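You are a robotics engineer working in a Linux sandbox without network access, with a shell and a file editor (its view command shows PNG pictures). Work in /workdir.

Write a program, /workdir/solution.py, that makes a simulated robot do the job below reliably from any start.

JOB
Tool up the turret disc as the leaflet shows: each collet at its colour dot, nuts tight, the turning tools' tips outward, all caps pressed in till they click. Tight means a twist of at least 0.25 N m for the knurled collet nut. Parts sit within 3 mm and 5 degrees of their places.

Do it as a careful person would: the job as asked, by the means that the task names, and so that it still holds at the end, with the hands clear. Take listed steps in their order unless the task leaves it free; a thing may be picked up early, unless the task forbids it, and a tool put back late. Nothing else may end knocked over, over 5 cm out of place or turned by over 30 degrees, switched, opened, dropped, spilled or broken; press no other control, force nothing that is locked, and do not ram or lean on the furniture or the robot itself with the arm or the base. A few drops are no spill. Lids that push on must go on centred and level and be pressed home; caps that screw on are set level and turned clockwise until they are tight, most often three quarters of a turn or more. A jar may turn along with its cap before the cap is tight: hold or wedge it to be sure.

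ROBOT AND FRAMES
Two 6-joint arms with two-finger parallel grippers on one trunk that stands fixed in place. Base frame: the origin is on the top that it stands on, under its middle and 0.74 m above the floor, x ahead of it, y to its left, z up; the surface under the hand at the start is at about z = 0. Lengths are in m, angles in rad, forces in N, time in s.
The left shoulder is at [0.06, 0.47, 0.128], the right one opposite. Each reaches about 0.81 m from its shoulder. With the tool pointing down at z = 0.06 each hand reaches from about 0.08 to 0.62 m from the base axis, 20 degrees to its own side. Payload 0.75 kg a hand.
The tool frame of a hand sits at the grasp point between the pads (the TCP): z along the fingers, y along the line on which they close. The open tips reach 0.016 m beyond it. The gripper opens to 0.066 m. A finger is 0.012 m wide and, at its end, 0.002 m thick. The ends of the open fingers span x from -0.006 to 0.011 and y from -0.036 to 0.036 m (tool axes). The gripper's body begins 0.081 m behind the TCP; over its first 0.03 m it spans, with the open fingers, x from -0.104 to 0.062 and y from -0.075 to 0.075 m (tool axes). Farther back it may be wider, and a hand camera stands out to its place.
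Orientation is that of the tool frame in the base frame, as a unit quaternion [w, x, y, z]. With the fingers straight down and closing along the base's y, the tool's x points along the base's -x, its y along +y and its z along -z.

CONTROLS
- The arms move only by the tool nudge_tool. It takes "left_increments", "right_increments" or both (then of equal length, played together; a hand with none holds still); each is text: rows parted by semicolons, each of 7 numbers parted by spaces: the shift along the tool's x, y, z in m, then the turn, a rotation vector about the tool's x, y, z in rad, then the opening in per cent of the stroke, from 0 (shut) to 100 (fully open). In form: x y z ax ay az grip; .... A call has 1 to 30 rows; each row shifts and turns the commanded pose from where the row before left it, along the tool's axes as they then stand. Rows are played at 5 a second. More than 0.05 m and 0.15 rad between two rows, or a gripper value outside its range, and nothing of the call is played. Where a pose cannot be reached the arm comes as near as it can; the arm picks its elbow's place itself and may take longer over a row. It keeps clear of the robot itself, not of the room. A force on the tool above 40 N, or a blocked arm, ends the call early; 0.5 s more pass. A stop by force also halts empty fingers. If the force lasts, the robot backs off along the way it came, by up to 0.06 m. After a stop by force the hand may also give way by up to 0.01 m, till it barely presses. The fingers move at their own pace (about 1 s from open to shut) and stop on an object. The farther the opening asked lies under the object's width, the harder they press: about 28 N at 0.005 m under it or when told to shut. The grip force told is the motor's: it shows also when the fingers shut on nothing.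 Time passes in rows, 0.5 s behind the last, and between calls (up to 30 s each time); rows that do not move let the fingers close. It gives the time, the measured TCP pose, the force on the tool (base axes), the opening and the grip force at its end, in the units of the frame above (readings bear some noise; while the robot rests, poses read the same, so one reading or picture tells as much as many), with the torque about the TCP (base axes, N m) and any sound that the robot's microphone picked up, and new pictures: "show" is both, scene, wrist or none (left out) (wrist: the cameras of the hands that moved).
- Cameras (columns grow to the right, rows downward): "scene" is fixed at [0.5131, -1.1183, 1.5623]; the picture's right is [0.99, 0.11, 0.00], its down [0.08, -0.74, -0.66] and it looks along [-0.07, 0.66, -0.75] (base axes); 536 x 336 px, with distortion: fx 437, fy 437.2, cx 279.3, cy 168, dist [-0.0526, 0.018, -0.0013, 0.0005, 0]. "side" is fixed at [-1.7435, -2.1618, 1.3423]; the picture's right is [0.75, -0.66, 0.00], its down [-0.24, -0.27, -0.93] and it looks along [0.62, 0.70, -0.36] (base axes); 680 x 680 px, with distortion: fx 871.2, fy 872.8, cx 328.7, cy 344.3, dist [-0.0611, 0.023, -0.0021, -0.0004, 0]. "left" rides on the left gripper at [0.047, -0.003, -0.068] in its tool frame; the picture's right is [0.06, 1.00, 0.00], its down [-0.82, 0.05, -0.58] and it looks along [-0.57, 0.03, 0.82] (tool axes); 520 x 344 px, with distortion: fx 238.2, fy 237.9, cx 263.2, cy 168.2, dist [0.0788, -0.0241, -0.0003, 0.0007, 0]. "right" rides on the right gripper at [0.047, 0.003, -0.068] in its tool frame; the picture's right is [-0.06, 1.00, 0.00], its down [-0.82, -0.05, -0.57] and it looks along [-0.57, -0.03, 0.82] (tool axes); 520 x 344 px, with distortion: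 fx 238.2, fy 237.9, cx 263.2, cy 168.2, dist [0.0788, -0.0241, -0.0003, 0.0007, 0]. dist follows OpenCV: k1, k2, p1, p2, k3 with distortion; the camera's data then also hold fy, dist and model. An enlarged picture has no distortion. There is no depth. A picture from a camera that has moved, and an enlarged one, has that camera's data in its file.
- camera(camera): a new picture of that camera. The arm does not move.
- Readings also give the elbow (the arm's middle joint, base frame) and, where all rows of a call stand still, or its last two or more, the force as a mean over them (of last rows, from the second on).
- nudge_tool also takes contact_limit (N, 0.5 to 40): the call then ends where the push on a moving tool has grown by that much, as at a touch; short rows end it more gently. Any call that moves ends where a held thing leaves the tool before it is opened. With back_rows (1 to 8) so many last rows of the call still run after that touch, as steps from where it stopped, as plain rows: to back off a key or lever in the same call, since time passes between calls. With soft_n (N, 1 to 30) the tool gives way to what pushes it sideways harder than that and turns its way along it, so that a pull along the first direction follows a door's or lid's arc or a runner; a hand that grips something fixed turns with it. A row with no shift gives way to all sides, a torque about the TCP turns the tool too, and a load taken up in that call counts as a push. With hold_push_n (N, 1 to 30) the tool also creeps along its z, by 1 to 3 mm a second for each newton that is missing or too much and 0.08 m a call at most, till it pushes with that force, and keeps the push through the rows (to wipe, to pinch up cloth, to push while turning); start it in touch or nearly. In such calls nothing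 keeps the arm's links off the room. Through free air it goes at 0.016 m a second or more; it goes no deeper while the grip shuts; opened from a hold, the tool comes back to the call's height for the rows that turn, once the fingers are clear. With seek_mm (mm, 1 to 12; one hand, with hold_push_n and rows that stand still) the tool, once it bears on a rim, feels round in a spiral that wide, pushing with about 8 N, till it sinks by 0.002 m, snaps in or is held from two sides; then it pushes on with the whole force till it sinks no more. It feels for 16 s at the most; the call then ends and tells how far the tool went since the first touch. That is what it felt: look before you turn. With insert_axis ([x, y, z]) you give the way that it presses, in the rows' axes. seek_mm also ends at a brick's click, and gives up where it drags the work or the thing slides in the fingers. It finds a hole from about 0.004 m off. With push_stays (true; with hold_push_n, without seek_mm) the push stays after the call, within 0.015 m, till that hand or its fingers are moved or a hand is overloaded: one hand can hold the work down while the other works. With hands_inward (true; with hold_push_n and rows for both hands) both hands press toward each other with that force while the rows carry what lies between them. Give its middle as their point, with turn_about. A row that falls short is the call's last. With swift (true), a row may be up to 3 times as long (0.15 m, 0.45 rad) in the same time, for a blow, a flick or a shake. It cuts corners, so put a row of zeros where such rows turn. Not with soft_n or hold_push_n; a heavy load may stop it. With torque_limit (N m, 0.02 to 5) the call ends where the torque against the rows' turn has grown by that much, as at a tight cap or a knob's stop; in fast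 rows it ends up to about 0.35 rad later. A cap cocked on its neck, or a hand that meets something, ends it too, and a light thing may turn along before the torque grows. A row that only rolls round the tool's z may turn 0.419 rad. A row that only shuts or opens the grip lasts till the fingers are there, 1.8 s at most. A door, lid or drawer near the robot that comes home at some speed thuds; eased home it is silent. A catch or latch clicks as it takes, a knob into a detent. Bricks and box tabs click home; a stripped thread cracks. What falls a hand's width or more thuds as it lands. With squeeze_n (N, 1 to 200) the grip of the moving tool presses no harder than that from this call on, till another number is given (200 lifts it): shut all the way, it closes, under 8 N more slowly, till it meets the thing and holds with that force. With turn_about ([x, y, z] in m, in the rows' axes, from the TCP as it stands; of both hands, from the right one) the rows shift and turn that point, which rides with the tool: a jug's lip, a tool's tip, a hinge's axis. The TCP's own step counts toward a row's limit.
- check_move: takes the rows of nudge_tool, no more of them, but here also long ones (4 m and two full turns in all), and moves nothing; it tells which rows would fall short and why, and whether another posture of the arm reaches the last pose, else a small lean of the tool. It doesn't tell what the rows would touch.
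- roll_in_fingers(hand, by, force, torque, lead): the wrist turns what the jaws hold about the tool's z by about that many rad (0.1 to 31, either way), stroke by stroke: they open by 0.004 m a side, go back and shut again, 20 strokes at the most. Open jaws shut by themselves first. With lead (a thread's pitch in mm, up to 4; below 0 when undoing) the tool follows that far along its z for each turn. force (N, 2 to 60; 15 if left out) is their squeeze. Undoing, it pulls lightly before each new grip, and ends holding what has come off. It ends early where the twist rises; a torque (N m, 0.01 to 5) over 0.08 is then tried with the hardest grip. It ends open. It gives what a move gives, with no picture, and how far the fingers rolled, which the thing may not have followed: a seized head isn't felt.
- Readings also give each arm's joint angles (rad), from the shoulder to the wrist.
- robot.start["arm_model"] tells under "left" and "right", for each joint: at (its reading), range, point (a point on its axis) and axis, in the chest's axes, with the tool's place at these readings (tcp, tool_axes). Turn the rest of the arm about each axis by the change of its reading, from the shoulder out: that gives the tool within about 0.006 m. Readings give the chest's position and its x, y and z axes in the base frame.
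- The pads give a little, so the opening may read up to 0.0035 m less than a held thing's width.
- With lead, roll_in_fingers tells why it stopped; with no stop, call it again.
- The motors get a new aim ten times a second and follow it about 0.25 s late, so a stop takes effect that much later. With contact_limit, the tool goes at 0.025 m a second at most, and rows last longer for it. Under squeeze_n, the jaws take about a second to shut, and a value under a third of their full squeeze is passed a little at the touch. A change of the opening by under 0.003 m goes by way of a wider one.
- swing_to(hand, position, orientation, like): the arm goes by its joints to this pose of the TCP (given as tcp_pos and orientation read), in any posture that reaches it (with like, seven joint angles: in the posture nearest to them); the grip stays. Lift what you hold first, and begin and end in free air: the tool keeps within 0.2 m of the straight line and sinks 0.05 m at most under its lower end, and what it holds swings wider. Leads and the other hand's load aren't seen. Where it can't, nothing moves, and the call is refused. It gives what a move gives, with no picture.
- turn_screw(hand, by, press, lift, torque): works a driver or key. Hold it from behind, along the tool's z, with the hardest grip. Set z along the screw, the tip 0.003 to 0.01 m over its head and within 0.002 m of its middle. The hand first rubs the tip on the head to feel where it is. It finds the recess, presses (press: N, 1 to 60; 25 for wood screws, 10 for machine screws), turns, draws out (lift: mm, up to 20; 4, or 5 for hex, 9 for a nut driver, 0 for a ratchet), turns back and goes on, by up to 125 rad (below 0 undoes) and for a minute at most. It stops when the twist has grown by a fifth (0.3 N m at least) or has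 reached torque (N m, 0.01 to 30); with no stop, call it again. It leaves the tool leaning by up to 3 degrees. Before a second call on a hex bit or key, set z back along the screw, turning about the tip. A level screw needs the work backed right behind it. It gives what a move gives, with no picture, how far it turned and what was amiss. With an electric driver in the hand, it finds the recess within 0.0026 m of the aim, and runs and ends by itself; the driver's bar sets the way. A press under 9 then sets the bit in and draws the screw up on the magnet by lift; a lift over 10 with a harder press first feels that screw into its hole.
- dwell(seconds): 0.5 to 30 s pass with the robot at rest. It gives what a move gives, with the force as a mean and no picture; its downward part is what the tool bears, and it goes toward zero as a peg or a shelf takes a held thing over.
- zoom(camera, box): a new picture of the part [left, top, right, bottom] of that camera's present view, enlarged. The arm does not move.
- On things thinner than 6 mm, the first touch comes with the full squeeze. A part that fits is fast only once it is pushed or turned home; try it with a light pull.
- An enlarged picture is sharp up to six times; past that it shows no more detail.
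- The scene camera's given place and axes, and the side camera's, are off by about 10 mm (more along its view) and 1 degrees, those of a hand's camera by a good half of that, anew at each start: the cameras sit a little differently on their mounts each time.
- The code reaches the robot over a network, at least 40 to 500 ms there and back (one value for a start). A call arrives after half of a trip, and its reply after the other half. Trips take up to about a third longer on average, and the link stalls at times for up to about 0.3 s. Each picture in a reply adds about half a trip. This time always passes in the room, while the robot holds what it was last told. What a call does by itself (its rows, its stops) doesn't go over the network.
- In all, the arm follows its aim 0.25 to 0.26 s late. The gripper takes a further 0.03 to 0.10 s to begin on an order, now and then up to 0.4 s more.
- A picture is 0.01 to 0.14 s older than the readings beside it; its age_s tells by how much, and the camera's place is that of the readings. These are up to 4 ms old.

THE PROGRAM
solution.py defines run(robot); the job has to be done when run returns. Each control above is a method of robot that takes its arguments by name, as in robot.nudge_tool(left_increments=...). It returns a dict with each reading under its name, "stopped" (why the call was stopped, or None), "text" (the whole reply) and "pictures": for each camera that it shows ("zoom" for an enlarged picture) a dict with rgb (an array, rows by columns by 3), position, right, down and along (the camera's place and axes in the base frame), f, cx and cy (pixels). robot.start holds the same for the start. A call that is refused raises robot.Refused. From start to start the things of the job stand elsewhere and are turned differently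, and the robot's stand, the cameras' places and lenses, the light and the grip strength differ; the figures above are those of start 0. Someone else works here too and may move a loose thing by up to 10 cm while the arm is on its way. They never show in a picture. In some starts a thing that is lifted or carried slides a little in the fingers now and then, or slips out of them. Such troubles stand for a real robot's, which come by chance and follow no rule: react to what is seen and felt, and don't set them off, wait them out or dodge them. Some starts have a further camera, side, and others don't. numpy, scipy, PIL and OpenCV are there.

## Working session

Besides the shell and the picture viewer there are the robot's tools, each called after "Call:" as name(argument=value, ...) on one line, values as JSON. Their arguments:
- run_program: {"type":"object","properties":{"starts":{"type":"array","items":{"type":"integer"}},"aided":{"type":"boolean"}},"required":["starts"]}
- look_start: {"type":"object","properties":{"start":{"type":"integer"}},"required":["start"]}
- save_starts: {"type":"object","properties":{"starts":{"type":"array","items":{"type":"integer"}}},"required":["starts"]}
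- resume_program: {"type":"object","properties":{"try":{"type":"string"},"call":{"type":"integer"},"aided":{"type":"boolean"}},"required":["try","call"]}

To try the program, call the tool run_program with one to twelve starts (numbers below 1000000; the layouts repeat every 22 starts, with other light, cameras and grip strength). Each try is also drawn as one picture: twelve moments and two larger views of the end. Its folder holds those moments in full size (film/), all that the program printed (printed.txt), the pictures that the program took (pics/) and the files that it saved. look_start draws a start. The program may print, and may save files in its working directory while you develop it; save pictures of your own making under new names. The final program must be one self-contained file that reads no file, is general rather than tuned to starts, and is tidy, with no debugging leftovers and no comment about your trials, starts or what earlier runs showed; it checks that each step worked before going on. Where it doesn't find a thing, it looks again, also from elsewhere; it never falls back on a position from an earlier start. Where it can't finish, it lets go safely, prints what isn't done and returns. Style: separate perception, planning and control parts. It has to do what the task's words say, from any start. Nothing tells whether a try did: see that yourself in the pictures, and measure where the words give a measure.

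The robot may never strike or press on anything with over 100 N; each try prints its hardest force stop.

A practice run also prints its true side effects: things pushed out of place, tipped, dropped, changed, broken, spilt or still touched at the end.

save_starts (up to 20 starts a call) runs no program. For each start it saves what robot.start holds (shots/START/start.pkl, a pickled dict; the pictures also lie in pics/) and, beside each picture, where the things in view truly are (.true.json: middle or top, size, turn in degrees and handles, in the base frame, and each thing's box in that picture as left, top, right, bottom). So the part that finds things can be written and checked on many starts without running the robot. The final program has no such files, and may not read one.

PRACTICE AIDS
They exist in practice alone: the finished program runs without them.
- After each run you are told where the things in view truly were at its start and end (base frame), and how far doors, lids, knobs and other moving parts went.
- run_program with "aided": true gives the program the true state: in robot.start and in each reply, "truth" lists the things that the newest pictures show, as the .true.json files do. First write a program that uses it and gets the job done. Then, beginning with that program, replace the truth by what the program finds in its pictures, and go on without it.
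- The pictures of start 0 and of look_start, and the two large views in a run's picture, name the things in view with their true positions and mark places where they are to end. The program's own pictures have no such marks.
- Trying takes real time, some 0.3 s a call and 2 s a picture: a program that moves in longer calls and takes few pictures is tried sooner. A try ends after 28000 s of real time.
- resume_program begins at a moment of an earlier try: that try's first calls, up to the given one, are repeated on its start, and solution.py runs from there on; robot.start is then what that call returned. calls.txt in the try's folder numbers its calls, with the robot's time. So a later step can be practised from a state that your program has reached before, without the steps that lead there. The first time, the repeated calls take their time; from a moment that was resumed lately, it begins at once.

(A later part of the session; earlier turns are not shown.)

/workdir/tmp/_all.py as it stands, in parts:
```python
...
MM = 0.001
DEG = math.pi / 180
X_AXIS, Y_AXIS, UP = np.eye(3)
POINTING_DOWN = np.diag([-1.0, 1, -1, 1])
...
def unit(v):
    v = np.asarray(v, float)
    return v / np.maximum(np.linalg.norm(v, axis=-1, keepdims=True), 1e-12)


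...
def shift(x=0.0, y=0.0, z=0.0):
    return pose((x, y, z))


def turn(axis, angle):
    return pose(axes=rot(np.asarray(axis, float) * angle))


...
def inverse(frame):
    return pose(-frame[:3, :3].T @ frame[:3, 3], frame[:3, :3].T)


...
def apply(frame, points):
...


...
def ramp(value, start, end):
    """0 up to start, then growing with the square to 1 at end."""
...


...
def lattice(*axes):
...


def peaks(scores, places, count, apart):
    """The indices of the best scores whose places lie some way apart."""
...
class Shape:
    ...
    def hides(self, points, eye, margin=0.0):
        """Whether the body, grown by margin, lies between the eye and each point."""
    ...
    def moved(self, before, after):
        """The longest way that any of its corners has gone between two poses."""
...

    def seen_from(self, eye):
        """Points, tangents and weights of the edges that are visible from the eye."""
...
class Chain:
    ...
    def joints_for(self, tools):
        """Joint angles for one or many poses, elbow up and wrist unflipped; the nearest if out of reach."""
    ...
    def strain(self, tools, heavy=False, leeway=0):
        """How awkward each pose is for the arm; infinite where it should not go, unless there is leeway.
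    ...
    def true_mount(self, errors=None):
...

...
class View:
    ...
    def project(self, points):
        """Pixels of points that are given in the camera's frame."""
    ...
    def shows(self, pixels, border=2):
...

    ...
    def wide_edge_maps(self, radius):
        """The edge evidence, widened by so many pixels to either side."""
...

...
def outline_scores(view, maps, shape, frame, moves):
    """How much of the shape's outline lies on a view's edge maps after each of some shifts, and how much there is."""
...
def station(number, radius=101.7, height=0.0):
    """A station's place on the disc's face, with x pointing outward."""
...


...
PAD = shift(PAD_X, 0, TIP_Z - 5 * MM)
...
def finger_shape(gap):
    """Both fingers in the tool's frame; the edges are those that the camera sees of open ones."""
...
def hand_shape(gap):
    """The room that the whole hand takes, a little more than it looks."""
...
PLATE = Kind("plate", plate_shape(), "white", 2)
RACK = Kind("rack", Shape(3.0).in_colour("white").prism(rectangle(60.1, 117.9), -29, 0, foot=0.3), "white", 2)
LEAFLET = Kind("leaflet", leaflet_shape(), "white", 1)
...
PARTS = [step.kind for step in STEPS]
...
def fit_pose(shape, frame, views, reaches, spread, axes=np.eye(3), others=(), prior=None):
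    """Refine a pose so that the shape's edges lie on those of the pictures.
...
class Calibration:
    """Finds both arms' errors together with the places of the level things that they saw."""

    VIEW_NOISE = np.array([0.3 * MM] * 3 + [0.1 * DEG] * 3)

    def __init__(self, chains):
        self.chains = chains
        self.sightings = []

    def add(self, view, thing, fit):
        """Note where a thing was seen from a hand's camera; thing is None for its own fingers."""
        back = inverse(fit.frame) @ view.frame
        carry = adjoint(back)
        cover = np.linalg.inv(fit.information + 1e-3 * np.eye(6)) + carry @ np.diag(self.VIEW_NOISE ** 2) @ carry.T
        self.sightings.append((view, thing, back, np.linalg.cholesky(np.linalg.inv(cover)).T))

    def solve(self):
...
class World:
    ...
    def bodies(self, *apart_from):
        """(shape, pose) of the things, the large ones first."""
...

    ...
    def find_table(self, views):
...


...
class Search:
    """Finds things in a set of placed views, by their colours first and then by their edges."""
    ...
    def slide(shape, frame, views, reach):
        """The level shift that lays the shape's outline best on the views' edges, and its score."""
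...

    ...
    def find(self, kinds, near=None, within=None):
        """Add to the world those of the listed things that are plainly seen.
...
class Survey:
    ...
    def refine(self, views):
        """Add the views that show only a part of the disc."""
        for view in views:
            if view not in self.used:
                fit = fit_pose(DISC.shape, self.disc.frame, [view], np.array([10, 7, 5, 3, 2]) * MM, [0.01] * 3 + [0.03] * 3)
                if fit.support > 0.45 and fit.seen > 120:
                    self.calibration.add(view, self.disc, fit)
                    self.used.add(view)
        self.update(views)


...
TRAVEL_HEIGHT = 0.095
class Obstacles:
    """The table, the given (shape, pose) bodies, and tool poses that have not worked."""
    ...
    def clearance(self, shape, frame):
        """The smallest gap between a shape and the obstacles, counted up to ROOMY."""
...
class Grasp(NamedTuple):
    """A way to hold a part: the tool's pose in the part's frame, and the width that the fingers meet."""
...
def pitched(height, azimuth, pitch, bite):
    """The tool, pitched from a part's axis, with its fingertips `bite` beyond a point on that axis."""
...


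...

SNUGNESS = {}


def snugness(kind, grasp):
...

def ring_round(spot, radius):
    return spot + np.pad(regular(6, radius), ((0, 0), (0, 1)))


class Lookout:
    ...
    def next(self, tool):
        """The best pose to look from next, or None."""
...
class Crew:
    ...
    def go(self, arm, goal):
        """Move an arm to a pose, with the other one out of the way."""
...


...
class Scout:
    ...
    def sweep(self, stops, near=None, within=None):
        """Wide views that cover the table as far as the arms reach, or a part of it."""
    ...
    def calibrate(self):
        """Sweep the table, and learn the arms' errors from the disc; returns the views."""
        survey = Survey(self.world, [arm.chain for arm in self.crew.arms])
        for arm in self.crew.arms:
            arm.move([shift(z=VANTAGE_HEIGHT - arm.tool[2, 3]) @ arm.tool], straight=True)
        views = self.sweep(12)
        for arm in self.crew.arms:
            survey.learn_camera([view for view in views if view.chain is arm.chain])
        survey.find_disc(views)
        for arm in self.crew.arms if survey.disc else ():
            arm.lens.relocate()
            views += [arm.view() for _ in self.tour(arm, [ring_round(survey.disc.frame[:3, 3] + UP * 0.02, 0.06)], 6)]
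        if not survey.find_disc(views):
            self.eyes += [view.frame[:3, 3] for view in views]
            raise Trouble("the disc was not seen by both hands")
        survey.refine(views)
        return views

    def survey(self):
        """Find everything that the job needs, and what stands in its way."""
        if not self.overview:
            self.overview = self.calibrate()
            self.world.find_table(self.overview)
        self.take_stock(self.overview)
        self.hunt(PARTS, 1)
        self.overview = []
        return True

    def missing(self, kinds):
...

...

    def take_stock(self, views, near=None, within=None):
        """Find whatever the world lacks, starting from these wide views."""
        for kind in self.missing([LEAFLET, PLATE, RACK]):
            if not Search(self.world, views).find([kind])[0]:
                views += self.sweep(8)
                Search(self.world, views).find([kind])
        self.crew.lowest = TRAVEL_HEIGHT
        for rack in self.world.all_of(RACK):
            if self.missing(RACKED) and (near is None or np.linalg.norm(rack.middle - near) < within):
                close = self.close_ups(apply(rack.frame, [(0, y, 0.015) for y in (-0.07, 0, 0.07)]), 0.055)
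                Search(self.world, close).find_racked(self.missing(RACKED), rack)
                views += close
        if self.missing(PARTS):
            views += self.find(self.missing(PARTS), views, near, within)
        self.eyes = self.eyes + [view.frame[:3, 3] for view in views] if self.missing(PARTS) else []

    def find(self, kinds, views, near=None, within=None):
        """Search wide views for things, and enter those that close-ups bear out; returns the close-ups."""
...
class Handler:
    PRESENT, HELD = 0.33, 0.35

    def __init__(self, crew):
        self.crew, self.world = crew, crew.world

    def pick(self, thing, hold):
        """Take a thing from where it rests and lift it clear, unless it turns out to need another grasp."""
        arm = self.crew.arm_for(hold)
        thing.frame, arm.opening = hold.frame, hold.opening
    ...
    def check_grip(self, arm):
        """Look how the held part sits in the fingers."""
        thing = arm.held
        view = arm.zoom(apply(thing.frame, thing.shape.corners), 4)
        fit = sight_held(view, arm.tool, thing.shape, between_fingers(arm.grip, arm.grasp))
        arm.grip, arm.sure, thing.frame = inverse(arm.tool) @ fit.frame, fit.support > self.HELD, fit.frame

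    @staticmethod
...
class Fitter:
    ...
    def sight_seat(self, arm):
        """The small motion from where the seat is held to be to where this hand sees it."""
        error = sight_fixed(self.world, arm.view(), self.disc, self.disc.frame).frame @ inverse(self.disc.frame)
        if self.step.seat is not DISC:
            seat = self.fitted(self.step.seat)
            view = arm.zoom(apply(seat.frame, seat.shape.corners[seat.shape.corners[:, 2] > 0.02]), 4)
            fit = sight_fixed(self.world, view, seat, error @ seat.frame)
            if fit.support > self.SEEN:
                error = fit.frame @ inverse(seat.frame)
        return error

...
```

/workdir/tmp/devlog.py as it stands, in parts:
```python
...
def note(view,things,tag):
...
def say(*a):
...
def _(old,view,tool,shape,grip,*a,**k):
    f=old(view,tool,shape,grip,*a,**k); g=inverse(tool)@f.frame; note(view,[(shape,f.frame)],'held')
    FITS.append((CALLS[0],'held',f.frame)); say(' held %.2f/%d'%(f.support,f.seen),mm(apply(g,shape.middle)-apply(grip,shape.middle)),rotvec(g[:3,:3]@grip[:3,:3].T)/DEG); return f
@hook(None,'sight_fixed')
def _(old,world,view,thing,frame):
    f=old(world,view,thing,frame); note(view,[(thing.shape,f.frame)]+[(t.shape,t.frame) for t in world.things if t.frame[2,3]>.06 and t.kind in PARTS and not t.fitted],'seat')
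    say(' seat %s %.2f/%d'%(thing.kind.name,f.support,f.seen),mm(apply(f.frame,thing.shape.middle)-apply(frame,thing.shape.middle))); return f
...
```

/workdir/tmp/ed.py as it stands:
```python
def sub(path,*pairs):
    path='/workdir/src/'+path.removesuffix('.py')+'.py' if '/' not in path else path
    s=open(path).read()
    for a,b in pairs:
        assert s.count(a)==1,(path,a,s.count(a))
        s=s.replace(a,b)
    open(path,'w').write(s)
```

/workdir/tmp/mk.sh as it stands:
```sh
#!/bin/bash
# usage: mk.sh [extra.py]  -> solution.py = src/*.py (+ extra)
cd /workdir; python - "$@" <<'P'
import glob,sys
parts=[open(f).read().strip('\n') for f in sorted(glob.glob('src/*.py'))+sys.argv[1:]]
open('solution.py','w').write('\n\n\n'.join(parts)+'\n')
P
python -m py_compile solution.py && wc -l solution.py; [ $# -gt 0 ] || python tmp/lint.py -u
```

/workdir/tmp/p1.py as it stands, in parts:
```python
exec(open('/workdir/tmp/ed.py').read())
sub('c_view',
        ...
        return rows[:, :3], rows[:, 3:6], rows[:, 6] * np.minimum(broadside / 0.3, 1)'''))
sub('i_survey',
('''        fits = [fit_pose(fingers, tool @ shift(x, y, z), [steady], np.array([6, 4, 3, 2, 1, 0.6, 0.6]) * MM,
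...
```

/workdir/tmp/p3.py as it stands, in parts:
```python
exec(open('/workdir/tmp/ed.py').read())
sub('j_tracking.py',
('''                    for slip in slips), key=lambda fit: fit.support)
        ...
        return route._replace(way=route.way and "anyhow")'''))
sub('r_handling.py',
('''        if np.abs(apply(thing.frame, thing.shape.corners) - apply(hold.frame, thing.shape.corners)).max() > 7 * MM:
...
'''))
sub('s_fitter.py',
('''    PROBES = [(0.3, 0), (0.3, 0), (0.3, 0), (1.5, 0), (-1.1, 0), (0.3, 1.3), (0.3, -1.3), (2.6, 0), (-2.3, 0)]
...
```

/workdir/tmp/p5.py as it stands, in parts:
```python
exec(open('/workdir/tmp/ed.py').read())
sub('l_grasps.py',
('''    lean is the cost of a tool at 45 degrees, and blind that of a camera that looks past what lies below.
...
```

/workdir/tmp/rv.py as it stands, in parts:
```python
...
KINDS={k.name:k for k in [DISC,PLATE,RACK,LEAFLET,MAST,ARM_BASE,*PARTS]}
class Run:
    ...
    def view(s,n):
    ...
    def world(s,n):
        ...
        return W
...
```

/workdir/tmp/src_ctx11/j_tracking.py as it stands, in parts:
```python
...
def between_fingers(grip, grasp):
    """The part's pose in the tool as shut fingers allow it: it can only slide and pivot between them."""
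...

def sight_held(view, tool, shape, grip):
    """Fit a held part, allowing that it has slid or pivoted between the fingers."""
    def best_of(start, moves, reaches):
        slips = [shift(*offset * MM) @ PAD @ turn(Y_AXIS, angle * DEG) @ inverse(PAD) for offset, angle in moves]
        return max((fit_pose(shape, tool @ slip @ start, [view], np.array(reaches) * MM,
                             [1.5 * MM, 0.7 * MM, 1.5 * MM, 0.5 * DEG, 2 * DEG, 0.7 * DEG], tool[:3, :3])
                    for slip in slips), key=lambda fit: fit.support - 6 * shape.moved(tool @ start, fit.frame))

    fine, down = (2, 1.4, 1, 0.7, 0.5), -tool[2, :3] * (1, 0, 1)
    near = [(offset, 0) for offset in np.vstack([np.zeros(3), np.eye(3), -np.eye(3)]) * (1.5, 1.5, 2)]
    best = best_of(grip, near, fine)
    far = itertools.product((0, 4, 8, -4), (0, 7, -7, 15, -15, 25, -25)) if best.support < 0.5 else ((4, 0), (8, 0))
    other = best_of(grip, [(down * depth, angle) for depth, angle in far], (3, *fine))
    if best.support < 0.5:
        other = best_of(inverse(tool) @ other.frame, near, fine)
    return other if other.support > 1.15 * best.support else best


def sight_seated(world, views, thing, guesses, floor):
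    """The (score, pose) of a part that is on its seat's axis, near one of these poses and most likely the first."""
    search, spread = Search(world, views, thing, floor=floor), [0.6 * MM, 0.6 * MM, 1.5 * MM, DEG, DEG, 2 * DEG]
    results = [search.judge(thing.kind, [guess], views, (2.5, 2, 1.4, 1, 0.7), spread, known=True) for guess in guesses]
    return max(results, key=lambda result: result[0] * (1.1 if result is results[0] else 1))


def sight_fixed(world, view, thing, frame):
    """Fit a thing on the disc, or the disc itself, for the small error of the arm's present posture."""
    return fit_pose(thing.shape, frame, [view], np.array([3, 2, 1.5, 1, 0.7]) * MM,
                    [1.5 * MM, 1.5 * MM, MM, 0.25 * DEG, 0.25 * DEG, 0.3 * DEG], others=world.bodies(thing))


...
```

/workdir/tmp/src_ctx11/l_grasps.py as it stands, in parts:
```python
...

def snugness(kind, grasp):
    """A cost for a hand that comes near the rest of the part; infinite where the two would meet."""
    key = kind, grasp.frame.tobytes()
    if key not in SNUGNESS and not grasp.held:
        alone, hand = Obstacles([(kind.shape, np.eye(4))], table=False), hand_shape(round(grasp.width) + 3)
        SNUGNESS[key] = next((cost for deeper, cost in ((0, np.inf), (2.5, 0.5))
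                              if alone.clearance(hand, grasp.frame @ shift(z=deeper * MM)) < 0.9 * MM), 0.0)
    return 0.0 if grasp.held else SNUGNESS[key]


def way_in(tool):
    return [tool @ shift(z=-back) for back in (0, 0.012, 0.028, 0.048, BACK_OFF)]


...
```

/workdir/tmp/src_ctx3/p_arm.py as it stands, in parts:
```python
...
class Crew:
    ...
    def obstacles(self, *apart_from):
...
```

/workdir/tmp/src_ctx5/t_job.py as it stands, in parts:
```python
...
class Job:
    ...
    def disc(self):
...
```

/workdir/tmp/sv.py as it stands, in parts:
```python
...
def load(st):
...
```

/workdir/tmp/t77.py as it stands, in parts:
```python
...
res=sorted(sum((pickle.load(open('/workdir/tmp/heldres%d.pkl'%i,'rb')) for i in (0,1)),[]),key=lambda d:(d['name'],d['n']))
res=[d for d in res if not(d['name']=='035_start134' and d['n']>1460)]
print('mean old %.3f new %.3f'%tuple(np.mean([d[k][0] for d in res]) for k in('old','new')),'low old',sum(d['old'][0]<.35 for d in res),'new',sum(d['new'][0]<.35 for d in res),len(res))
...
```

```bash
cd /workdir; cat > tmp/p2.py <<'E'
exec(open('/workdir/tmp/ed.py').read())
sub('f_calibration',
('''    VIEW_NOISE = np.array([0.3 * MM] * 3 + [0.1 * DEG] * 3)
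''','''    VIEW_NOISE = np.array([0.3 * MM] * 3 + [0.1 * DEG] * 3)
    FINGER_NOISE = np.array([0.0] * 3 + [1 * DEG] * 3)
'''),
('''        self.sightings.append(''','''        cover += np.diag(self.FINGER_NOISE ** 2) * (thing is None)
        self.sightings.append('''))
sub('i_survey',
('''np.array([10, 7, 5, 3, 2]) * MM, [0.01] * 3 + [0.03] * 3)
''','''np.array([10, 7, 5, 3, 2, 1.4]) * MM, [0.01] * 3 + [0.03] * 3)
'''))
sub('m_lookout',
('''def ring_round(''','''def working_poses(lens, disc, obstacles, count=5):
    """Tool poses close over the disc that show much of it, and are as unlike each other as may be."""
    chain, stations = lens.chain, np.array([(disc @ station(number))[:3, 3] for number in range(1, 9)])
    tools = np.array([disc @ station(number, 85, 95) @ turn(UP, roll * DEG) @ turn(Y_AXIS, pitch * DEG) @ POINTING_DOWN
                      for number, roll, pitch in itertools.product(range(1, 9), range(0, 360, 30), (-10, 10, 30))])
    tools = np.array([tool for tool in tools[chain.strain(tools) < 2]
                      if lens.shows(lens.project(apply(inverse(tool @ chain.true_mount()), stations))).sum() >= 3
                      and obstacles.clearance(hand_shape(66), tool) > 0.025]).reshape(-1, 4, 4)
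    joints, chosen = chain.joints_for(tools) * (2, 2, 2, 1, 1.5, 0.6), [0]
    while len(chosen) <= min(count, len(tools)):
        chosen.append(np.linalg.norm(joints[:, None] - joints[chosen[1:] or [0]], axis=2).min(axis=1).argmax())
    return tools[sorted(chosen[1:], key=lambda i: joints[i, 5])]


def ring_round('''))
sub('q_scout',
('''        survey.refine(views)
        return views
''','''        survey.refine(views)
        self.world.find_table(views)
        self.find_fixtures([LEAFLET], views)
        close = []
        for arm in self.crew.arms:
            for tool in working_poses(arm.lens, survey.disc.frame, Obstacles(self.world.bodies())):
                self.crew.go(arm, tool)
                close.append(arm.view())
            survey.refine(close)
        survey.refine(close + views)
        return views
'''),
('''        if not self.overview:
            self.overview = self.calibrate()
            self.world.find_table(self.overview)
''','''        self.overview = self.overview or self.calibrate()
'''),
('''    def take_stock(self, views, near=None, within=None):
        """Find whatever the world lacks, starting from these wide views."""
        for kind in self.missing([LEAFLET, PLATE, RACK]):
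            if not Search(self.world, views).find([kind])[0]:
                views += self.sweep(8)
                Search(self.world, views).find([kind])
        self.crew.lowest = TRAVEL_HEIGHT
''','''    def find_fixtures(self, kinds, views):
        for kind in self.missing(kinds):
            if not Search(self.world, views).find([kind])[0]:
                views += self.sweep(8)
                Search(self.world, views).find([kind])
        self.crew.lowest = TRAVEL_HEIGHT

    def take_stock(self, views, near=None, within=None):
        """Find whatever the world lacks, starting from these wide views."""
        self.find_fixtures([LEAFLET, PLATE, RACK], views)
'''))
s=open('/workdir/src/j_tracking.py').read(); a=s.index('def sight_held'); b=s.index('def sight_seated')
s=s[:a]+'''def sight_held(view, tool, shape, grip):
    """The (score, pose) of a held part, which may have slid or pivoted between the fingers."""
    steps, angles = np.arange(-12, 13) * MM, np.arange(-48, 49, 3) * DEG
    moves = lattice(steps, [0.0], steps) @ tool[:3, :3].T
    frames = [tool @ PAD @ turn(Y_AXIS, angle) @ inverse(PAD) @ grip for angle in angles]
    maps = view.wide_edge_maps(max(1.0, view.focal[0] / 240))
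    scores = np.concatenate([found / (total + 5) for found, total in
                             (outline_scores(view, maps, shape, frame, moves) for frame in frames)])
    slips = lattice(angles * 0.03, steps, steps)
    away = np.linalg.norm(slips, axis=1)
    likeliest = peaks(scores * (away < 4.5 * MM), slips, 4, 2 * MM) + peaks(scores * (1 - 5 * away), slips, 8, 2 * MM)
    results = []
    for start in [tool @ grip] + [shift(*moves[i % len(moves)]) @ frames[i // len(moves)] for i in set(likeliest)]:
        fit = fit_pose(shape, start, [view], np.array([1.4, 1, 0.7, 0.5, 0.5]) * MM,
                       [1.5 * MM, 0.4 * MM, 1.5 * MM, 0.5 * DEG, 2 * DEG, 0.7 * DEG], tool[:3, :3])
        results.append((fit.support * fit.seen / (fit.seen + 10), fit.frame))
    return max(results, key=lambda result: result[0] * (1 - 0.25 * math.tanh(shape.moved(tool @ grip, result[1]) / 0.012)))


'''+s[b:]
open('/workdir/src/j_tracking.py','w').write(s)
sub('j_tracking',('''def sight_fixed(world, view, thing, frame):
    """Fit a thing on the disc, or the disc itself, for the small error of the arm's present posture."""
    return fit_pose(thing.shape, frame, [view], np.array([3, 2, 1.5, 1, 0.7]) * MM,
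                    [1.5 * MM, 1.5 * MM, MM, 0.25 * DEG, 0.25 * DEG, 0.3 * DEG], others=world.bodies(thing))
''','''def sight_fixed(world, view, thing, frame, reach):
    """Fit a thing on the disc, or the disc itself, for the small error of the arm's present posture."""
    fits = [fit_pose(thing.shape, start, [view], np.array([3, 2, 1.5, 1, 0.7]) * MM,
                     [1.5 * MM, 1.5 * MM, MM, 0.25 * DEG, 0.25 * DEG, 0.3 * DEG], others=world.bodies(thing))
            for start in (frame, Search.slide(thing.shape, frame, [view], reach)[1])]
    return fits[1] if fits[1].support > 1.1 * fits[0].support else fits[0]
'''))
sub('s_fitter',('self.disc, self.disc.frame).frame','self.disc, self.disc.frame, 8 * MM).frame'),('seat, error @ seat.frame)','seat, error @ seat.frame, 3 * MM)'))
sub('r_handling',('''        fit = sight_held(view, arm.tool, thing.shape, between_fingers(arm.grip, arm.grasp))
        arm.grip, arm.sure, thing.frame = inverse(arm.tool) @ fit.frame, fit.support > self.HELD, fit.frame
''','''        score, thing.frame = sight_held(view, arm.tool, thing.shape, between_fingers(arm.grip, arm.grasp))
        arm.grip, arm.sure = inverse(arm.tool) @ thing.frame, score > self.HELD
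'''),('PRESENT, HELD = 0.33, 0.35','PRESENT, HELD = 0.33, 0.33'))
sub('l_grasps',('''SNUGNESS = {}

''','''def foot_doubt(kind, grasp):
    """How far the foot of a part that is held so may be from where the hand's camera sees it."""
    grip, eye = inverse(grasp.frame), np.array([47, 0, -68]) * MM
    points, tangents, weights = kind.shape.seen_from(apply(grasp.frame, eye))
    points = apply(grip, points)
    weights = weights * ~finger_shape(grasp.width - 1.5).hides(eye + 3 * (points - eye), eye, MM)
    normals = unit(np.cross(points - eye, tangents @ grip[:3, :3].T))
    slopes, foot = (np.column_stack([ways[:, ::2], np.cross(spots - PAD[:3, 3], ways)[:, 1]])
                    for spots, ways in ((points, normals), (grip[None, :3, 3], np.cross(Y_AXIS, grip[None, :3, 2]))))
    information = slopes.T @ (slopes * weights[:, None]) / MM ** 2 + np.diag(1 / np.square([2 * MM, 2 * MM, 6 * DEG]))
    return math.sqrt(foot[0] @ np.linalg.solve(information, foot[0]))


SNUGNESS = {}

'''))
sub('/workdir/tmp/devlog.py',("f=old(view,tool,shape,grip,*a,**k); g=inverse(tool)@f.frame; note(view,[(shape,f.frame)],'held')","sc,F=f=old(view,tool,shape,grip,*a,**k); g=inverse(tool)@F; note(view,[(shape,F)],'held')"),
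("FITS.append((CALLS[0],'held',f.frame)); say(' held %.2f/%d'%(f.support,f.seen)","FITS.append((CALLS[0],'held',F)); say(' held %.2f'%sc"),
("def _(old,world,view,thing,frame):\n    f=old(world,view,thing,frame);","def _(old,world,view,thing,frame,reach):\n    f=old(world,view,thing,frame,reach);"))
E
python tmp/p2.py; tmp/mk.sh | grep -v "unused local"; cat > tmp/t86.py <<'E'
exec(open('/workdir/tmp/rv.py').read())
for kind in dict.fromkeys(PARTS):
    if kind.name in('yellow collet','green collet','threading tool'): continue
    print(kind.name)
    for band in kind.bands:
      for hh in (0.9,0.5):
        row=[]
        for p in (-90,-60,-40,-20,-10,0,10,15,20,25,30,40,50,60,70,90,120,180):
            g=Grasp(pitched((band.bottom+(band.top-band.bottom)*hh)*MM,0,p*DEG,6*MM),band.width); row.append('%d:%.1f'%(p,foot_doubt(kind,g)/MM))
        print('  ',band[:2],hh,' '.join(row))
        if band.top-band.bottom<30: break
E
python tmp/t86.py
```

```text
2864 solution.py
unknown attrs: ['neighbors']
unused: ['__str__', 'foot_doubt']
orange cap
   (10.4, 21) 0.9 -90:0.4 -60:0.6 -40:0.5 -20:0.5 -10:0.5 0:0.4 10:0.5 15:0.7 20:0.7 25:0.8 30:0.9 40:0.7 50:0.5 60:0.5 70:0.5 90:0.5 120:0.6 180:0.2
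   (0, 10.4) 0.9 -90:0.5 -60:0.7 -40:0.6 -20:0.5 -10:0.6 0:0.5 10:0.5 15:0.7 20:0.7 25:0.8 30:0.8 40:0.7 50:0.5 60:0.5 70:0.5 90:0.4 120:0.7 180:0.2
blue cap
   (13.5, 22.5) 0.9 -90:0.6 -60:1.0 -40:0.8 -20:0.7 -10:0.7 0:0.8 10:0.7 15:0.8 20:1.6 25:1.7 30:1.8 40:1.6 50:0.8 60:0.8 70:0.7 90:0.8 120:0.9 180:0.4
   (0, 13.5) 0.9 -90:0.8 -60:1.1 -40:1.0 -20:0.8 -10:0.7 0:0.9 10:0.8 15:0.8 20:1.5 25:1.6 30:1.7 40:1.5 50:0.9 60:0.9 70:0.6 90:0.8 120:0.9 180:0.6
collet holder
   (32, 50) 0.9 -90:0.5 -60:0.7 -40:0.5 -20:0.4 -10:0.4 0:0.4 10:0.4 15:0.6 20:0.6 25:0.5 30:0.5 40:0.6 50:0.4 60:0.4 70:0.4 90:0.5 120:0.8 180:0.4
   (50, 73) 0.9 -90:0.4 -60:0.5 -40:0.4 -20:0.4 -10:0.4 0:0.4 10:0.4 15:0.6 20:0.6 25:0.5 30:0.5 40:0.6 50:0.4 60:0.4 70:0.5 90:0.5 120:0.7 180:0.4
   (0, 32) 0.9 -90:0.6 -60:0.9 -40:0.7 -20:0.5 -10:0.4 0:0.5 10:0.5 15:0.9 20:0.7 25:0.7 30:0.7 40:1.0 50:0.6 60:0.6 70:0.5 90:0.5 120:0.6 180:0.6
   (0, 32) 0.5 -90:0.8 -60:0.9 -40:0.8 -20:0.6 -10:0.4 0:0.5 10:0.5 15:1.0 20:0.7 25:0.7 30:1.1 40:1.2 50:0.7 60:0.6 70:0.4 90:0.5 120:0.4 180:0.6
turning holder
   (32, 50) 0.9 -90:0.5 -60:0.7 -40:0.5 -20:0.4 -10:0.5 0:0.5 10:0.4 15:0.7 20:0.7 25:0.7 30:0.5 40:0.7 50:0.4 60:0.5 70:0.5 90:0.5 120:0.8 180:0.4
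   (50, 74) 0.9 -90:0.4 -60:0.6 -40:0.5 -20:0.4 -10:0.5 0:0.4 10:0.4 15:0.7 20:0.9 25:0.5 30:0.5 40:0.8 50:0.4 60:0.5 70:0.5 90:0.5 120:0.7 180:0.4
   (0, 32) 0.9 -90:0.6 -60:0.9 -40:0.7 -20:0.5 -10:0.5 0:0.6 10:0.5 15:0.7 20:0.8 25:0.8 30:2.7 40:1.2 50:0.6 60:0.6 70:0.5 90:0.6 120:0.6 180:0.6
   (0, 32) 0.5 -90:0.8 -60:0.9 -40:0.8 -20:0.6 -10:0.5 0:0.6 10:0.5 15:0.7 20:0.8 25:0.8 30:2.1 40:1.1 50:0.6 60:0.6 70:0.4 90:0.5 120:0.4 180:0.6
red collet
   (22, 34) 0.9 -90:0.7 -60:0.8 -40:0.7 -20:0.6 -10:0.5 0:0.5 10:0.6 15:0.9 20:1.4 25:2.4 30:2.4 40:1.0 50:0.5 60:0.5 70:0.5 90:0.7 120:0.8 180:0.8
   (0, 20) 0.9 -90:0.8 -60:0.9 -40:0.8 -20:0.7 -10:0.6 0:0.6 10:0.4 15:0.9 20:1.3 25:2.0 30:2.1 40:0.9 50:0.4 60:0.5 70:0.6 90:0.7 120:0.9 180:0.8
spot drill
   (0, 62) 0.9 -90:3.4 -60:1.1 -40:0.9 -20:0.9 -10:0.8 0:0.7 10:0.6 15:0.5 20:0.5 25:6.1 30:6.1 40:0.5 50:0.6 60:0.7 70:0.8 90:1.0 120:1.2 180:2.7
   (0, 62) 0.5 -90:2.3 -60:2.7 -40:0.9 -20:0.9 -10:0.9 0:0.7 10:0.6 15:0.6 20:0.5 25:3.4 30:3.4 40:0.5 50:0.6 60:0.7 70:0.8 90:0.8 120:3.0 180:1.5
twist drill
   (0, 73) 0.9 -90:2.7 -60:1.0 -40:0.8 -20:0.7 -10:0.7 0:0.6 10:0.6 15:0.5 20:0.5 25:0.9 30:7.0 40:0.5 50:0.6 60:0.6 70:0.7 90:0.8 120:1.0 180:3.4
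   (0, 73) 0.5 -90:2.2 -60:2.7 -40:0.9 -20:0.8 -10:0.7 0:0.7 10:0.6 15:0.6 20:0.5 25:0.9 30:3.5 40:0.5 50:0.6 60:0.6 70:0.7 90:0.7 120:3.0 180:1.6
reamer
   (0, 73) 0.9 -90:2.4 -60:0.9 -40:0.7 -20:0.7 -10:0.6 0:0.6 10:0.5 15:0.5 20:0.5 25:0.8 30:7.0 40:0.5 50:0.5 60:0.6 70:0.6 90:0.7 120:0.9 180:2.9
   (0, 73) 0.5 -90:1.9 -60:2.4 -40:0.8 -20:0.6 -10:0.6 0:0.6 10:0.5 15:0.5 20:0.5 25:0.8 30:3.5 40:0.5 50:0.5 60:0.6 70:0.6 90:0.6 120:2.7 180:1.5
nut
   (0, 25) 0.9 -90:0.4 -60:0.6 -40:0.5 -20:0.4 -10:0.4 0:0.3 10:0.3 15:0.6 20:1.1 25:1.2 30:1.2 40:1.1 50:0.3 60:0.3 70:0.4 90:0.5 120:0.6 180:0.3
facing tool
   (0, 65) 0.9 -90:2.2 -60:0.8 -40:0.6 -20:0.5 -10:0.5 0:0.4 10:0.4 15:0.3 20:0.3 25:5.1 30:5.1 40:4.6 50:0.6 60:0.5 70:0.5 90:0.6 120:0.5 180:1.7
   (0, 65) 0.5 -90:1.5 -60:1.6 -40:0.7 -20:0.5 -10:0.5 0:0.4 10:0.4 15:0.4 20:0.3 25:3.0 30:3.1 40:2.9 50:0.6 60:0.4 70:0.5 90:0.5 120:1.0 180:1.2
```

```bash
cd /workdir; cat > tmp/p3.py <<'E'
exec(open('/workdir/tmp/ed.py').read())
s=open('/workdir/src/l_grasps.py').read(); a=s.index('def foot_doubt'); b=s.index('def way_in')
s=s[:a]+'''def foot_doubt(kind, grasp, eye):
    """How far the foot of a part that is held so may be from where it is seen to be from an eye on the hand."""
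    grip = inverse(grasp.frame)
    points, tangents, weights = kind.shape.seen_from(apply(grasp.frame, eye))
    points = apply(grip, points)
    weights = weights * ~finger_shape(grasp.width - 1.5).hides(eye + 3 * (points - eye), eye, MM)
    normals = unit(np.cross(points - eye, tangents @ grip[:3, :3].T))
    slopes, foot = (np.column_stack([ways[:, ::2], np.cross(spots - PAD[:3, 3], ways)[:, 1]])
                    for spots, ways in ((points, normals), (grip[None, :3, 3], np.cross(Y_AXIS, grip[None, :3, 2]))))
    information = slopes.T @ (slopes * weights[:, None]) / MM ** 2 + np.diag(1 / np.square([2 * MM, 2 * MM, 6 * DEG]))
    return math.sqrt(foot[0] @ np.linalg.solve(information, foot[0]))


DRAWBACKS = {}


def drawbacks(kind, grasp):
    """A cost for a hand that sees little of its part or comes near the rest of it; infinite where the two would meet."""
    key = kind, grasp.frame.tobytes()
    if key not in DRAWBACKS and not grasp.held:
        alone, hand = Obstacles([(kind.shape, np.eye(4))], table=False), hand_shape(round(grasp.width) + 3)
        DRAWBACKS[key] = next((cost for deeper, cost in ((0, np.inf), (2.5, 0.5))
                               if alone.clearance(hand, grasp.frame @ shift(z=deeper * MM)) < 0.9 * MM), 0.0)
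        if DRAWBACKS[key] < np.inf:
            doubt = max(foot_doubt(kind, grasp, np.array(eye) * MM) for eye in ((41, 0, -72), (53, 0, -64)))
            DRAWBACKS[key] += min(1.5, ramp(doubt, 0.8 * MM, 3 * MM))
    return 0.0 if grasp.held else DRAWBACKS[key]


'''+s[b:]
s=s.replace('snugness(','drawbacks('); open('/workdir/src/l_grasps.py','w').write(s)
E
python tmp/p3.py; tmp/mk.sh | grep -v "unused local"; cat > tmp/t76.py <<'E'
exec(open('/workdir/tmp/rv.py').read())
np.set_printoptions(precision=1,suppress=True,linewidth=200)
S=pickle.load(open('/workdir/tmp/heldset.pkl','rb')); part=int(sys.argv[1]); RR={}; res=[]; t0=time.time()
def run_of(name):
    if name not in RR:
        R=RR[name]=Run(name)
        for k,e in pickle.load(open('/workdir/tmp/cal_%s.pkl'%name,'rb'))[0].items(): R.chains[k].errors=e
    return RR[name]
for d in [d for d in S if os.path.exists('/workdir/tmp/cal_%s.pkl'%d['name'])][part::2]:
    R=run_of(d['name']); n=d['n']; v=R.view(n); tool=R.tool(n); shape=KINDS[d['kind']].shape
    sc,F=sight_held(v,tool,shape,d['start']); G=inverse(tool)@F; res.append(dict(d,new=(sc,0,G)))
pickle.dump(res,open('/workdir/tmp/heldres%d.pkl'%part,'wb')); print('%.2f s each'%((time.time()-t0)/len(res)))
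E
sed -i "s/res=\[d for d in res if not(d\['name'\]=='035_start134' and d\['n'\]>1460)\]/res=[dict(d,old=(d['old'][0]*d['old'][1]\/(d['old'][1]+10),*d['old'][1:])) for d in res if not(d['name']=='035_start134' and d['n']>1460)]/" tmp/t77.py
python tmp/t76.py 0 & python tmp/t76.py 1; wait; python tmp/t77.py 4
```

```text
2867 solution.py
unknown attrs: ['neighbors']
unused: ['__str__']
0.28 s each
0.28 s each
mean old 0.536 new 0.561 low old 45 new 24 299
134 681 spot drill 0.22/4 -> 0.28/0 [ 0.2 -0.   2.  -0.1] [-4.  -0.1 -0.8 -3.1] foot [-6.3 -0.  -4.2]
134 784 twist drill 0.60/34 -> 0.60/0 [-0.2  0.2 -2.1  0.8] [-2.  -0.1  3.1  0. ] foot [-2.3 -0.2  4.5]
134 837 reamer 0.46/38 -> 0.65/0 [ 0.  -0.6 -0.  -0. ] [ 2.4 -0.1 -0.   6.3] foot [ 5.8 -0.5  6.8]
134 839 reamer 0.44/44 -> 0.62/0 [ 0.5 -0.4 -0.3  0.7] [-1.   0.  -0.1  8.5] foot [ 3.1 -0.7  8.6]
134 856 reamer 0.44/43 -> 0.63/0 [-1.5 -0.2 -0.  -0.1] [-0.9 -0.2  1.8  6.9] foot [ 4.5 -0.9  9.3]
134 876 reamer 0.57/40 -> 0.67/0 [ 0.3 -0.3 -2.7  0.3] [-3.3  0.2  1.2  2.4] foot [-2.3  0.3  6. ]
136 657 twist drill 0.24/6 -> 0.35/0 [ 1.5 -0.  -0.2  0.1] [-2.  -0.1  0.9 -6.4] foot [-8.6 -0.  -2.2]
139 671 spot drill 0.38/10 -> 0.40/0 [-0.2  0.4 -2.   0.2] [-0.1  0.1 -0.   5.6] foot [ 4.4 -0.2  4.5]
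139 699 spot drill 0.41/11 -> 0.52/0 [-0.7  0.3  1.7  0.6] [-2.8 -0.2 11.6 14.5] foot [ 8.7 -0.4 15.4]
139 738 twist drill 0.54/32 -> 0.51/0 [-0.2  0.3 -1.8 -0.9] [-6.  -0.1  2.8 -2.7] foot [-6.8  0.1  3.2]
139 1350 threading tool 0.42/168 -> 0.35/0 [0.1 0.4 0.7 1.5] [ 0.6 -0.3 -3.2  0.4] foot [-0.7 -1.2 -3.9]
139 1391 threading tool 0.59/52 -> 0.59/0 [-0.8  1.   1.2 -0.3] [ 2.2  0.1 -2.3 -0.3] foot [ 3.  -1.2 -3.5]
140 127 orange cap 0.58/157 -> 0.59/0 [-3.2 -1.2  3.6 -0.3] [-0.6  0.1 -5.6 -0.5] foot [ 2.5  1.3 -9.1]
140 182 blue cap 0.67/92 -> 0.67/0 [-2.1 -0.4  3.5  0. ] [ 0.2 -0.  -6.3 -0.4] foot [ 2.2  0.4 -9.7]
140 199 blue cap 0.64/92 -> 0.64/0 [-1.1 -0.6 -0.5  5.8] [ 1.6 -0.  -9.9  5.9] foot [ 2.7  0.6 -9.4]
140 222 blue cap 0.63/92 -> 0.59/0 [-0.3 -0.7 -0.6  4.8] [  2.4   0.  -10.    5.1] foot [ 2.8  0.7 -9.4]
140 244 blue cap 0.65/91 -> 0.61/0 [-0.  -0.4 -0.   0. ] [ 2.5  0.  -9.3 -0. ] foot [ 2.5  0.5 -9.3]
140 246 blue cap 0.65/91 -> 0.61/0 [ 0.4 -0.9  0.8  0.1] [ 2.5  0.  -9.3  0. ] foot [  2.    0.9 -10.1]
140 264 blue cap 0.63/93 -> 0.58/0 [-1.2 -0.8 -2.1  6.7] [  1.5  -0.  -10.8   6.5] foot [ 2.6  0.8 -8.7]
140 284 blue cap 0.64/93 -> 0.59/0 [-0.  -0.8  1.1  3.6] [ 2.2  0.  -8.7  3.4] foot [ 2.1  0.8 -9.8]
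140 303 blue cap 0.66/92 -> 0.62/0 [-0.2 -0.5 -1.   2. ] [  2.   -0.  -10.1   1.8] foot [ 2.1  0.6 -9.1]
140 321 blue cap 0.64/92 -> 0.60/0 [-0.3 -0.6  0.6  1.8] [ 1.9  0.  -8.8  1.6] foot [ 2.1  0.6 -9.4]
140 338 blue cap 0.66/93 -> 0.63/0 [-0.3 -0.6 -0.1  1.8] [ 2.1  0.  -9.9  1.7] foot [ 2.4  0.7 -9.7]
140 355 blue cap 0.67/92 -> 0.64/0 [-0.1 -0.8  0.4  0.4] [ 2.3  0.  -9.7  0.2] foot [  2.4   0.9 -10. ]
140 373 blue cap 0.66/92 -> 0.62/0 [ 0.2 -1.   0.2 -2.2] [ 2.6  0.  -9.8 -2.4] foot [  2.3   1.1 -10. ]
140 389 blue cap 0.64/93 -> 0.61/0 [ 0.  -0.7 -0.8  0.7] [  2.4   0.  -10.2   0.5] foot [ 2.3  0.8 -9.4]
140 407 blue cap 0.65/93 -> 0.63/0 [ 0.1 -0.1  0.5  0.5] [ 2.2 -0.  -9.3  0.4] foot [ 2.1  0.2 -9.8]
140 423 blue cap 0.68/93 -> 0.65/0 [-0.  -0.2 -0.1  0.8] [  2.   -0.  -10.    0.7] foot [ 2.   0.3 -9.9]
140 440 blue cap 0.67/92 -> 0.66/0 [-0.3 -0.3 -0.3  1.4] [  1.9  -0.  -10.    1.2] foot [ 2.2  0.3 -9.6]
140 457 blue cap 0.70/92 -> 0.69/0 [-0.1 -0.1 -0.4  0.4] [ 2.2 -0.  -9.7  0.3] foot [ 2.2  0.2 -9.3]
140 473 blue cap 0.69/92 -> 0.68/0 [0.2 0.2 0.2 0. ] [ 2.3  0.  -9.3 -0.1] foot [ 2.  -0.2 -9.5]
140 487 blue cap 0.69/93 -> 0.68/0 [-0.1 -0.2  0.2  1.2] [ 1.9 -0.  -9.5  1.1] foot [ 1.9  0.2 -9.7]
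140 502 blue cap 0.69/93 -> 0.68/0 [ 0.1 -0.3 -0.2  0.1] [ 2.  -0.  -9.8 -0. ] foot [ 1.9  0.4 -9.6]
140 518 blue cap 0.69/93 -> 0.69/0 [-1.2  0.2 -1.1  0.1] [ 1.9 -0.  -9.7 -0. ] foot [ 3.1 -0.1 -8.5]
140 537 blue cap 0.70/94 -> 0.68/0 [ 0.8 -0.3  1.1  0.6] [ 3.   0.  -8.5  0.4] foot [ 2.1  0.4 -9.5]
140 556 blue cap 0.69/95 -> 0.68/0 [ 0.8 -2.2  0.   0.7] [ 2.1 -0.  -9.6  0.5] foot [ 1.3  2.2 -9.6]
140 571 blue cap 0.70/96 -> 0.67/0 [ 0.1 -1.8 -0.5  1.8] [ 1.2 -0.1 -9.7  1.5] foot [ 1.   1.8 -9.1]
140 589 blue cap 0.70/96 -> 0.67/0 [-0.3 -1.8 -0.1  1.8] [ 0.9 -0.1 -9.3  1.7] foot [ 1.2  1.8 -9.2]
140 605 blue cap 0.48/93 -> 0.68/0 [-1.2 -1.3 -0.8  0.3] [ 1.1 -0.1 -9.2  0.2] foot [ 2.3  1.2 -8.4]
140 624 blue cap 0.61/96 -> 0.67/0 [ 0.5 -1.7  0.2  2. ] [ 2.1 -0.1 -8.6  2. ] foot [ 1.6  1.7 -8.7]
140 642 blue cap 0.69/98 -> 0.66/0 [-0.1 -1.6  0.3  1.5] [ 1.5 -0.1 -8.8  1.3] foot [ 1.5  1.7 -9. ]
140 660 blue cap 0.72/99 -> 0.70/0 [-0.3 -1.8 -0.4  1.9] [ 1.3 -0.1 -9.1  1.8] foot [ 1.6  1.9 -8.7]
140 677 blue cap 0.73/98 -> 0.70/0 [ 0.2 -1.8  0.4  1.2] [ 1.5 -0.  -8.7  0.9] foot [ 1.1  1.9 -9.1]
140 694 blue cap 0.73/98 -> 0.69/0 [-0.2 -1.7 -0.1  0.6] [ 1.2 -0.  -9.2  0.3] foot [ 1.4  1.8 -9.1]
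140 713 blue cap 0.70/98 -> 0.67/0 [ 0.1 -0.7  1.   0.5] [ 1.6 -0.1 -9.4  0.3] foot [  1.4   0.7 -10.4]
140 740 blue cap 0.71/88 -> 0.71/0 [-0.4 -1.4  4.1  0.5] [ 0.1  0.1 -5.3  0.2] foot [ 0.4  1.4 -9.4]
140 791 blue cap 0.64/86 -> 0.70/0 [-1.9 -1.8  1.3  0.6] [-0.5  0.2 -7.9 -0.2] foot [ 1.1  2.  -9.2]
140 808 blue cap 0.74/85 -> 0.72/0 [-0.6 -1.7 -0.2  1. ] [ 1.1  0.3 -9.2  0.7] foot [ 1.6  2.  -9. ]
140 823 blue cap 0.74/85 -> 0.72/0 [ 0.4 -1.8 -0.   0.2] [ 1.8  0.3 -9.  -0. ] foot [ 1.3  2.1 -9. ]
140 840 blue cap 0.72/86 -> 0.69/0 [-0.7 -1.9  0.1  5.2] [ 0.9  0.2 -9.2  4.7] foot [ 1.4  2.1 -9.3]
140 858 blue cap 0.73/86 -> 0.71/0 [ 0.  -1.8 -0.   0.3] [ 1.6  0.2 -9.4  0.1] foot [ 1.5  2.  -9.4]
140 874 blue cap 0.72/83 -> 0.70/0 [-0.1 -1.6 -0.4  1. ] [ 1.4  0.2 -9.4  0.7] foot [ 1.5  1.8 -9. ]
140 895 blue cap 0.68/85 -> 0.70/0 [ 0.3 -1.6  0.   0.6] [ 1.5  0.2 -9.1  0.2] foot [ 1.1  1.8 -9.1]
140 910 blue cap 0.69/86 -> 0.66/0 [-0.6 -1.4 -0.   1.7] [ 1.1  0.2 -9.2  1.3] foot [ 1.6  1.6 -9.2]
140 925 blue cap 0.69/86 -> 0.67/0 [ 0.2 -1.8 -0.1  0.2] [ 1.7  0.2 -9.1 -0.3] foot [ 1.3  2.  -9. ]
140 943 blue cap 0.65/89 -> 0.61/0 [-1.   0.3 -0.6  8.1] [ 0.8  0.2 -9.5  7.7] foot [ 1.7 -0.  -8.9]
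140 959 blue cap 0.59/87 -> 0.55/0 [-0.7 -0.1  0.   3.2] [ 1.7  0.2 -9.4  3.2] foot [ 2.4  0.3 -9.4]
140 976 blue cap 0.54/87 -> 0.56/0 [-0.2  0.2 -0.1  3.4] [ 2.1  0.3 -9.7  3.2] foot [ 2.2  0.2 -9.6]
140 998 blue cap 0.55/88 -> 0.56/0 [-0.2 -0.  -0.5  2. ] [ 2.1  0.3 -9.6  1.8] foot [ 2.2  0.3 -9.1]
140 1017 blue cap 0.51/89 -> 0.57/0 [-0.   0.2 -0.   0. ] [ 2.4  0.3 -9.7 -0.1] foot [ 2.4  0.1 -9.7]
140 1019 blue cap 0.53/89 -> 0.58/0 [0.1 0.1 0.2 0.1] [ 2.4  0.3 -9.7 -0.1] foot [ 2.2  0.3 -9.9]
140 1039 blue cap 0.57/87 -> 0.59/0 [-0.2  0.1  0.   1.9] [ 2.   0.4 -9.9  1.7] foot [ 2.1  0.3 -9.9]
140 1057 blue cap 0.52/90 -> 0.59/0 [-0.5  0.1 -0.2  1.4] [  2.    0.3 -10.2   1.3] foot [  2.5   0.2 -10. ]
140 1076 blue cap 0.61/89 -> 0.61/0 [-0.  -0.4 -0.5  1.7] [  2.4   0.3 -10.3   1.7] foot [ 2.4  0.8 -9.8]
140 1092 blue cap 0.59/89 -> 0.62/0 [ 0.1  0.1 -0.1  1.6] [ 2.2  0.3 -9.8  1.4] foot [ 2.1  0.2 -9.6]
140 1109 blue cap 0.57/89 -> 0.62/0 [-0.   0.1  0.3  0.7] [ 2.   0.3 -9.6  0.5] foot [ 2.   0.2 -9.9]
140 1126 blue cap 0.61/90 -> 0.63/0 [-0.3 -0.1 -1.   1.8] [  1.8   0.3 -10.1   1.5] foot [ 2.1  0.4 -9.1]
140 1143 blue cap 0.62/90 -> 0.65/0 [ 0.1 -0.1  0.6  0.7] [ 2.   0.2 -9.1  0.5] foot [ 1.9  0.4 -9.7]
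140 1160 blue cap 0.60/91 -> 0.65/0 [-0.2  0.1 -0.   1.4] [  1.8   0.2 -10.    1.2] foot [ 2.   0.2 -9.9]
140 1178 blue cap 0.68/92 -> 0.69/0 [ 1.2 -0.9 -0.9  3.2] [  1.6   0.2 -10.    3.1] foot [ 0.4  1.3 -9.1]
140 1207 blue cap 0.68/88 -> 0.66/0 [-2.1 -0.   1.   0.1] [ 0.4  0.  -7.9 -0.1] foot [ 2.5  0.  -8.9]
142 634 spot drill 0.27/7 -> 0.29/0 [ 0.5  1.5  0.4 -0.4] [ 4.1 -0.1  4.9  5.8] foot [ 8.7 -1.5  7.4]
142 667 spot drill 0.54/37 -> 0.30/0 [ 0.   0.8 -0.   0. ] [-0.   0.1 -0.1 -0.2] foot [-0.2 -0.4 -0.1]
142 671 spot drill 0.44/29 -> 0.29/0 [-0.2  0.6 -1.9 -0.4] [ 3.   0.2  8.9 12.3] foot [14.6 -0.7 14.5]
142 685 spot drill 0.50/33 -> 0.36/0 [1.4 0.8 0.  0.1] [ -8.7  -0.1  11.  -14.7] foot [-21.4  -0.9   3.7]
142 718 spot drill 0.44/38 -> 0.38/0 [ 0.   2.   0.1 -0.8] [ -2.8  -0.2  -1.8 -27.4] foot [-21.7  -2.4 -15.8]
142 735 spot drill 0.25/5 -> 0.27/0 [ 1.9  0.1  0.5 -0.4] [ 1.8  0.1 -2.9  0.7] foot [ 0.7 -0.1 -3. ]
142 752 spot drill 0.46/25 -> 0.25/0 [0.1 2.3 0.3 0.1] [-2.6  0.  -0.2 -0.9] foot [-3.5 -2.1 -0.8]
143 754 twist drill 0.49/17 -> 0.43/0 [ 0.5 -1.   0.4 -0.7] [-2.1 -0.1  7.4  6.2] foot [ 3.5  1.1 10.3]
143 788 reamer 0.20/41 -> 0.20/0 [ 0.  -0.4  8.8  0. ] [ -3.8  -0.1  -7.9 -39.1] foot [-25.9   0.7 -25.9]
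144 318 collet holder 0.19/176 -> 0.30/0 [ 0.2  1.8  0.5 -0.4] [1.1 0.4 3.1 6.5] foot [ 5.9 -1.4  2.5]
144 336 collet holder 0.27/176 -> 0.33/0 [-0.2  2.1  0.3 -0.7] [0.9 0.4 2.4 8.1] foot [ 7.5 -1.9  1.9]
144 352 collet holder 0.28/176 -> 0.33/0 [-0.1  2.  -0.7 -0.3] [1.  0.3 2.  8.7] foot [ 7.8 -1.6  2.6]
144 367 collet holder 0.22/179 -> 0.33/0 [-0.4  2.1  0.6 -0.5] [1.2 0.3 2.7 9. ] foot [ 8.6 -1.8  2.1]
144 385 collet holder 0.23/178 -> 0.23/0 [-0.1  2.1  0.3 -0.1] [-0.3  0.4  0.2 -0.1] foot [-0.1 -1.7 -0. ]
144 400 collet holder 0.34/179 -> 0.26/0 [-0.1  2.4 -0.8 -0.9] [-3.   0.3  3.5  2.5] foot [-0.4 -2.2  4.5]
144 418 collet holder 0.21/185 -> 0.26/0 [ 0.1 -0.  -0.7 -0.1] [ 0.1  0.4 -0.8 -3.1] foot [-2.2  0.2 -0.4]
144 453 collet holder 0.24/122 -> 0.33/0 [-0.   0.4 -0.  -0. ] [ 1.5  0.3 12.5 14. ] foot [10.3 -0.2 13.8]
144 468 collet holder 0.19/131 -> 0.31/0 [-0.5 -0.4  1.  -0.6] [ 0.3  0.3 13.2  9.9] foot [ 7.   0.7 13.2]
144 491 collet holder 0.24/127 -> 0.22/0 [-0.  -0.3 -0.  -0. ] [-0.1  0.   0.3 -0. ] foot [-0.1  0.4  0.3]
144 493 collet holder 0.19/151 -> 0.18/0 [ 0.  -0.2 -0.2 -0.2] [ 0.1 -0.1 -1.  -0.1] foot [ 0.1  0.1 -0.7]
144 505 collet holder 0.17/182 -> 0.28/0 [-0.9 -0.4  0.3 -0.3] [ 9.1  0.1 12.3 26.6] foot [24.3  0.4  9.2]
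144 539 collet holder 0.12/187 -> 0.24/0 [ 0.   1.5 -0.   0. ] [ 9.6  0.4 13.3 27.2] foot [24.  -1.2  8.7]
144 541 collet holder 0.12/192 -> 0.22/0 [-0.2 -0.2  0.6 -0.1] [ -2.5   0.    3.6 -45.9] foot [-25.9   0.1  -5.1]
144 561 collet holder 0.26/121 -> 0.24/0 [-0.   1.3 -0.   0. ] [-0.5 -0.2  0.6 -0.1] foot [-0.5 -1.5  0.6]
144 564 collet holder 0.27/124 -> 0.25/0 [ 1.2  1.3 -0.7  0.3] [-0.2 -0.1 -0.9 -0.1] foot [-1.5 -1.4 -0.1]
```

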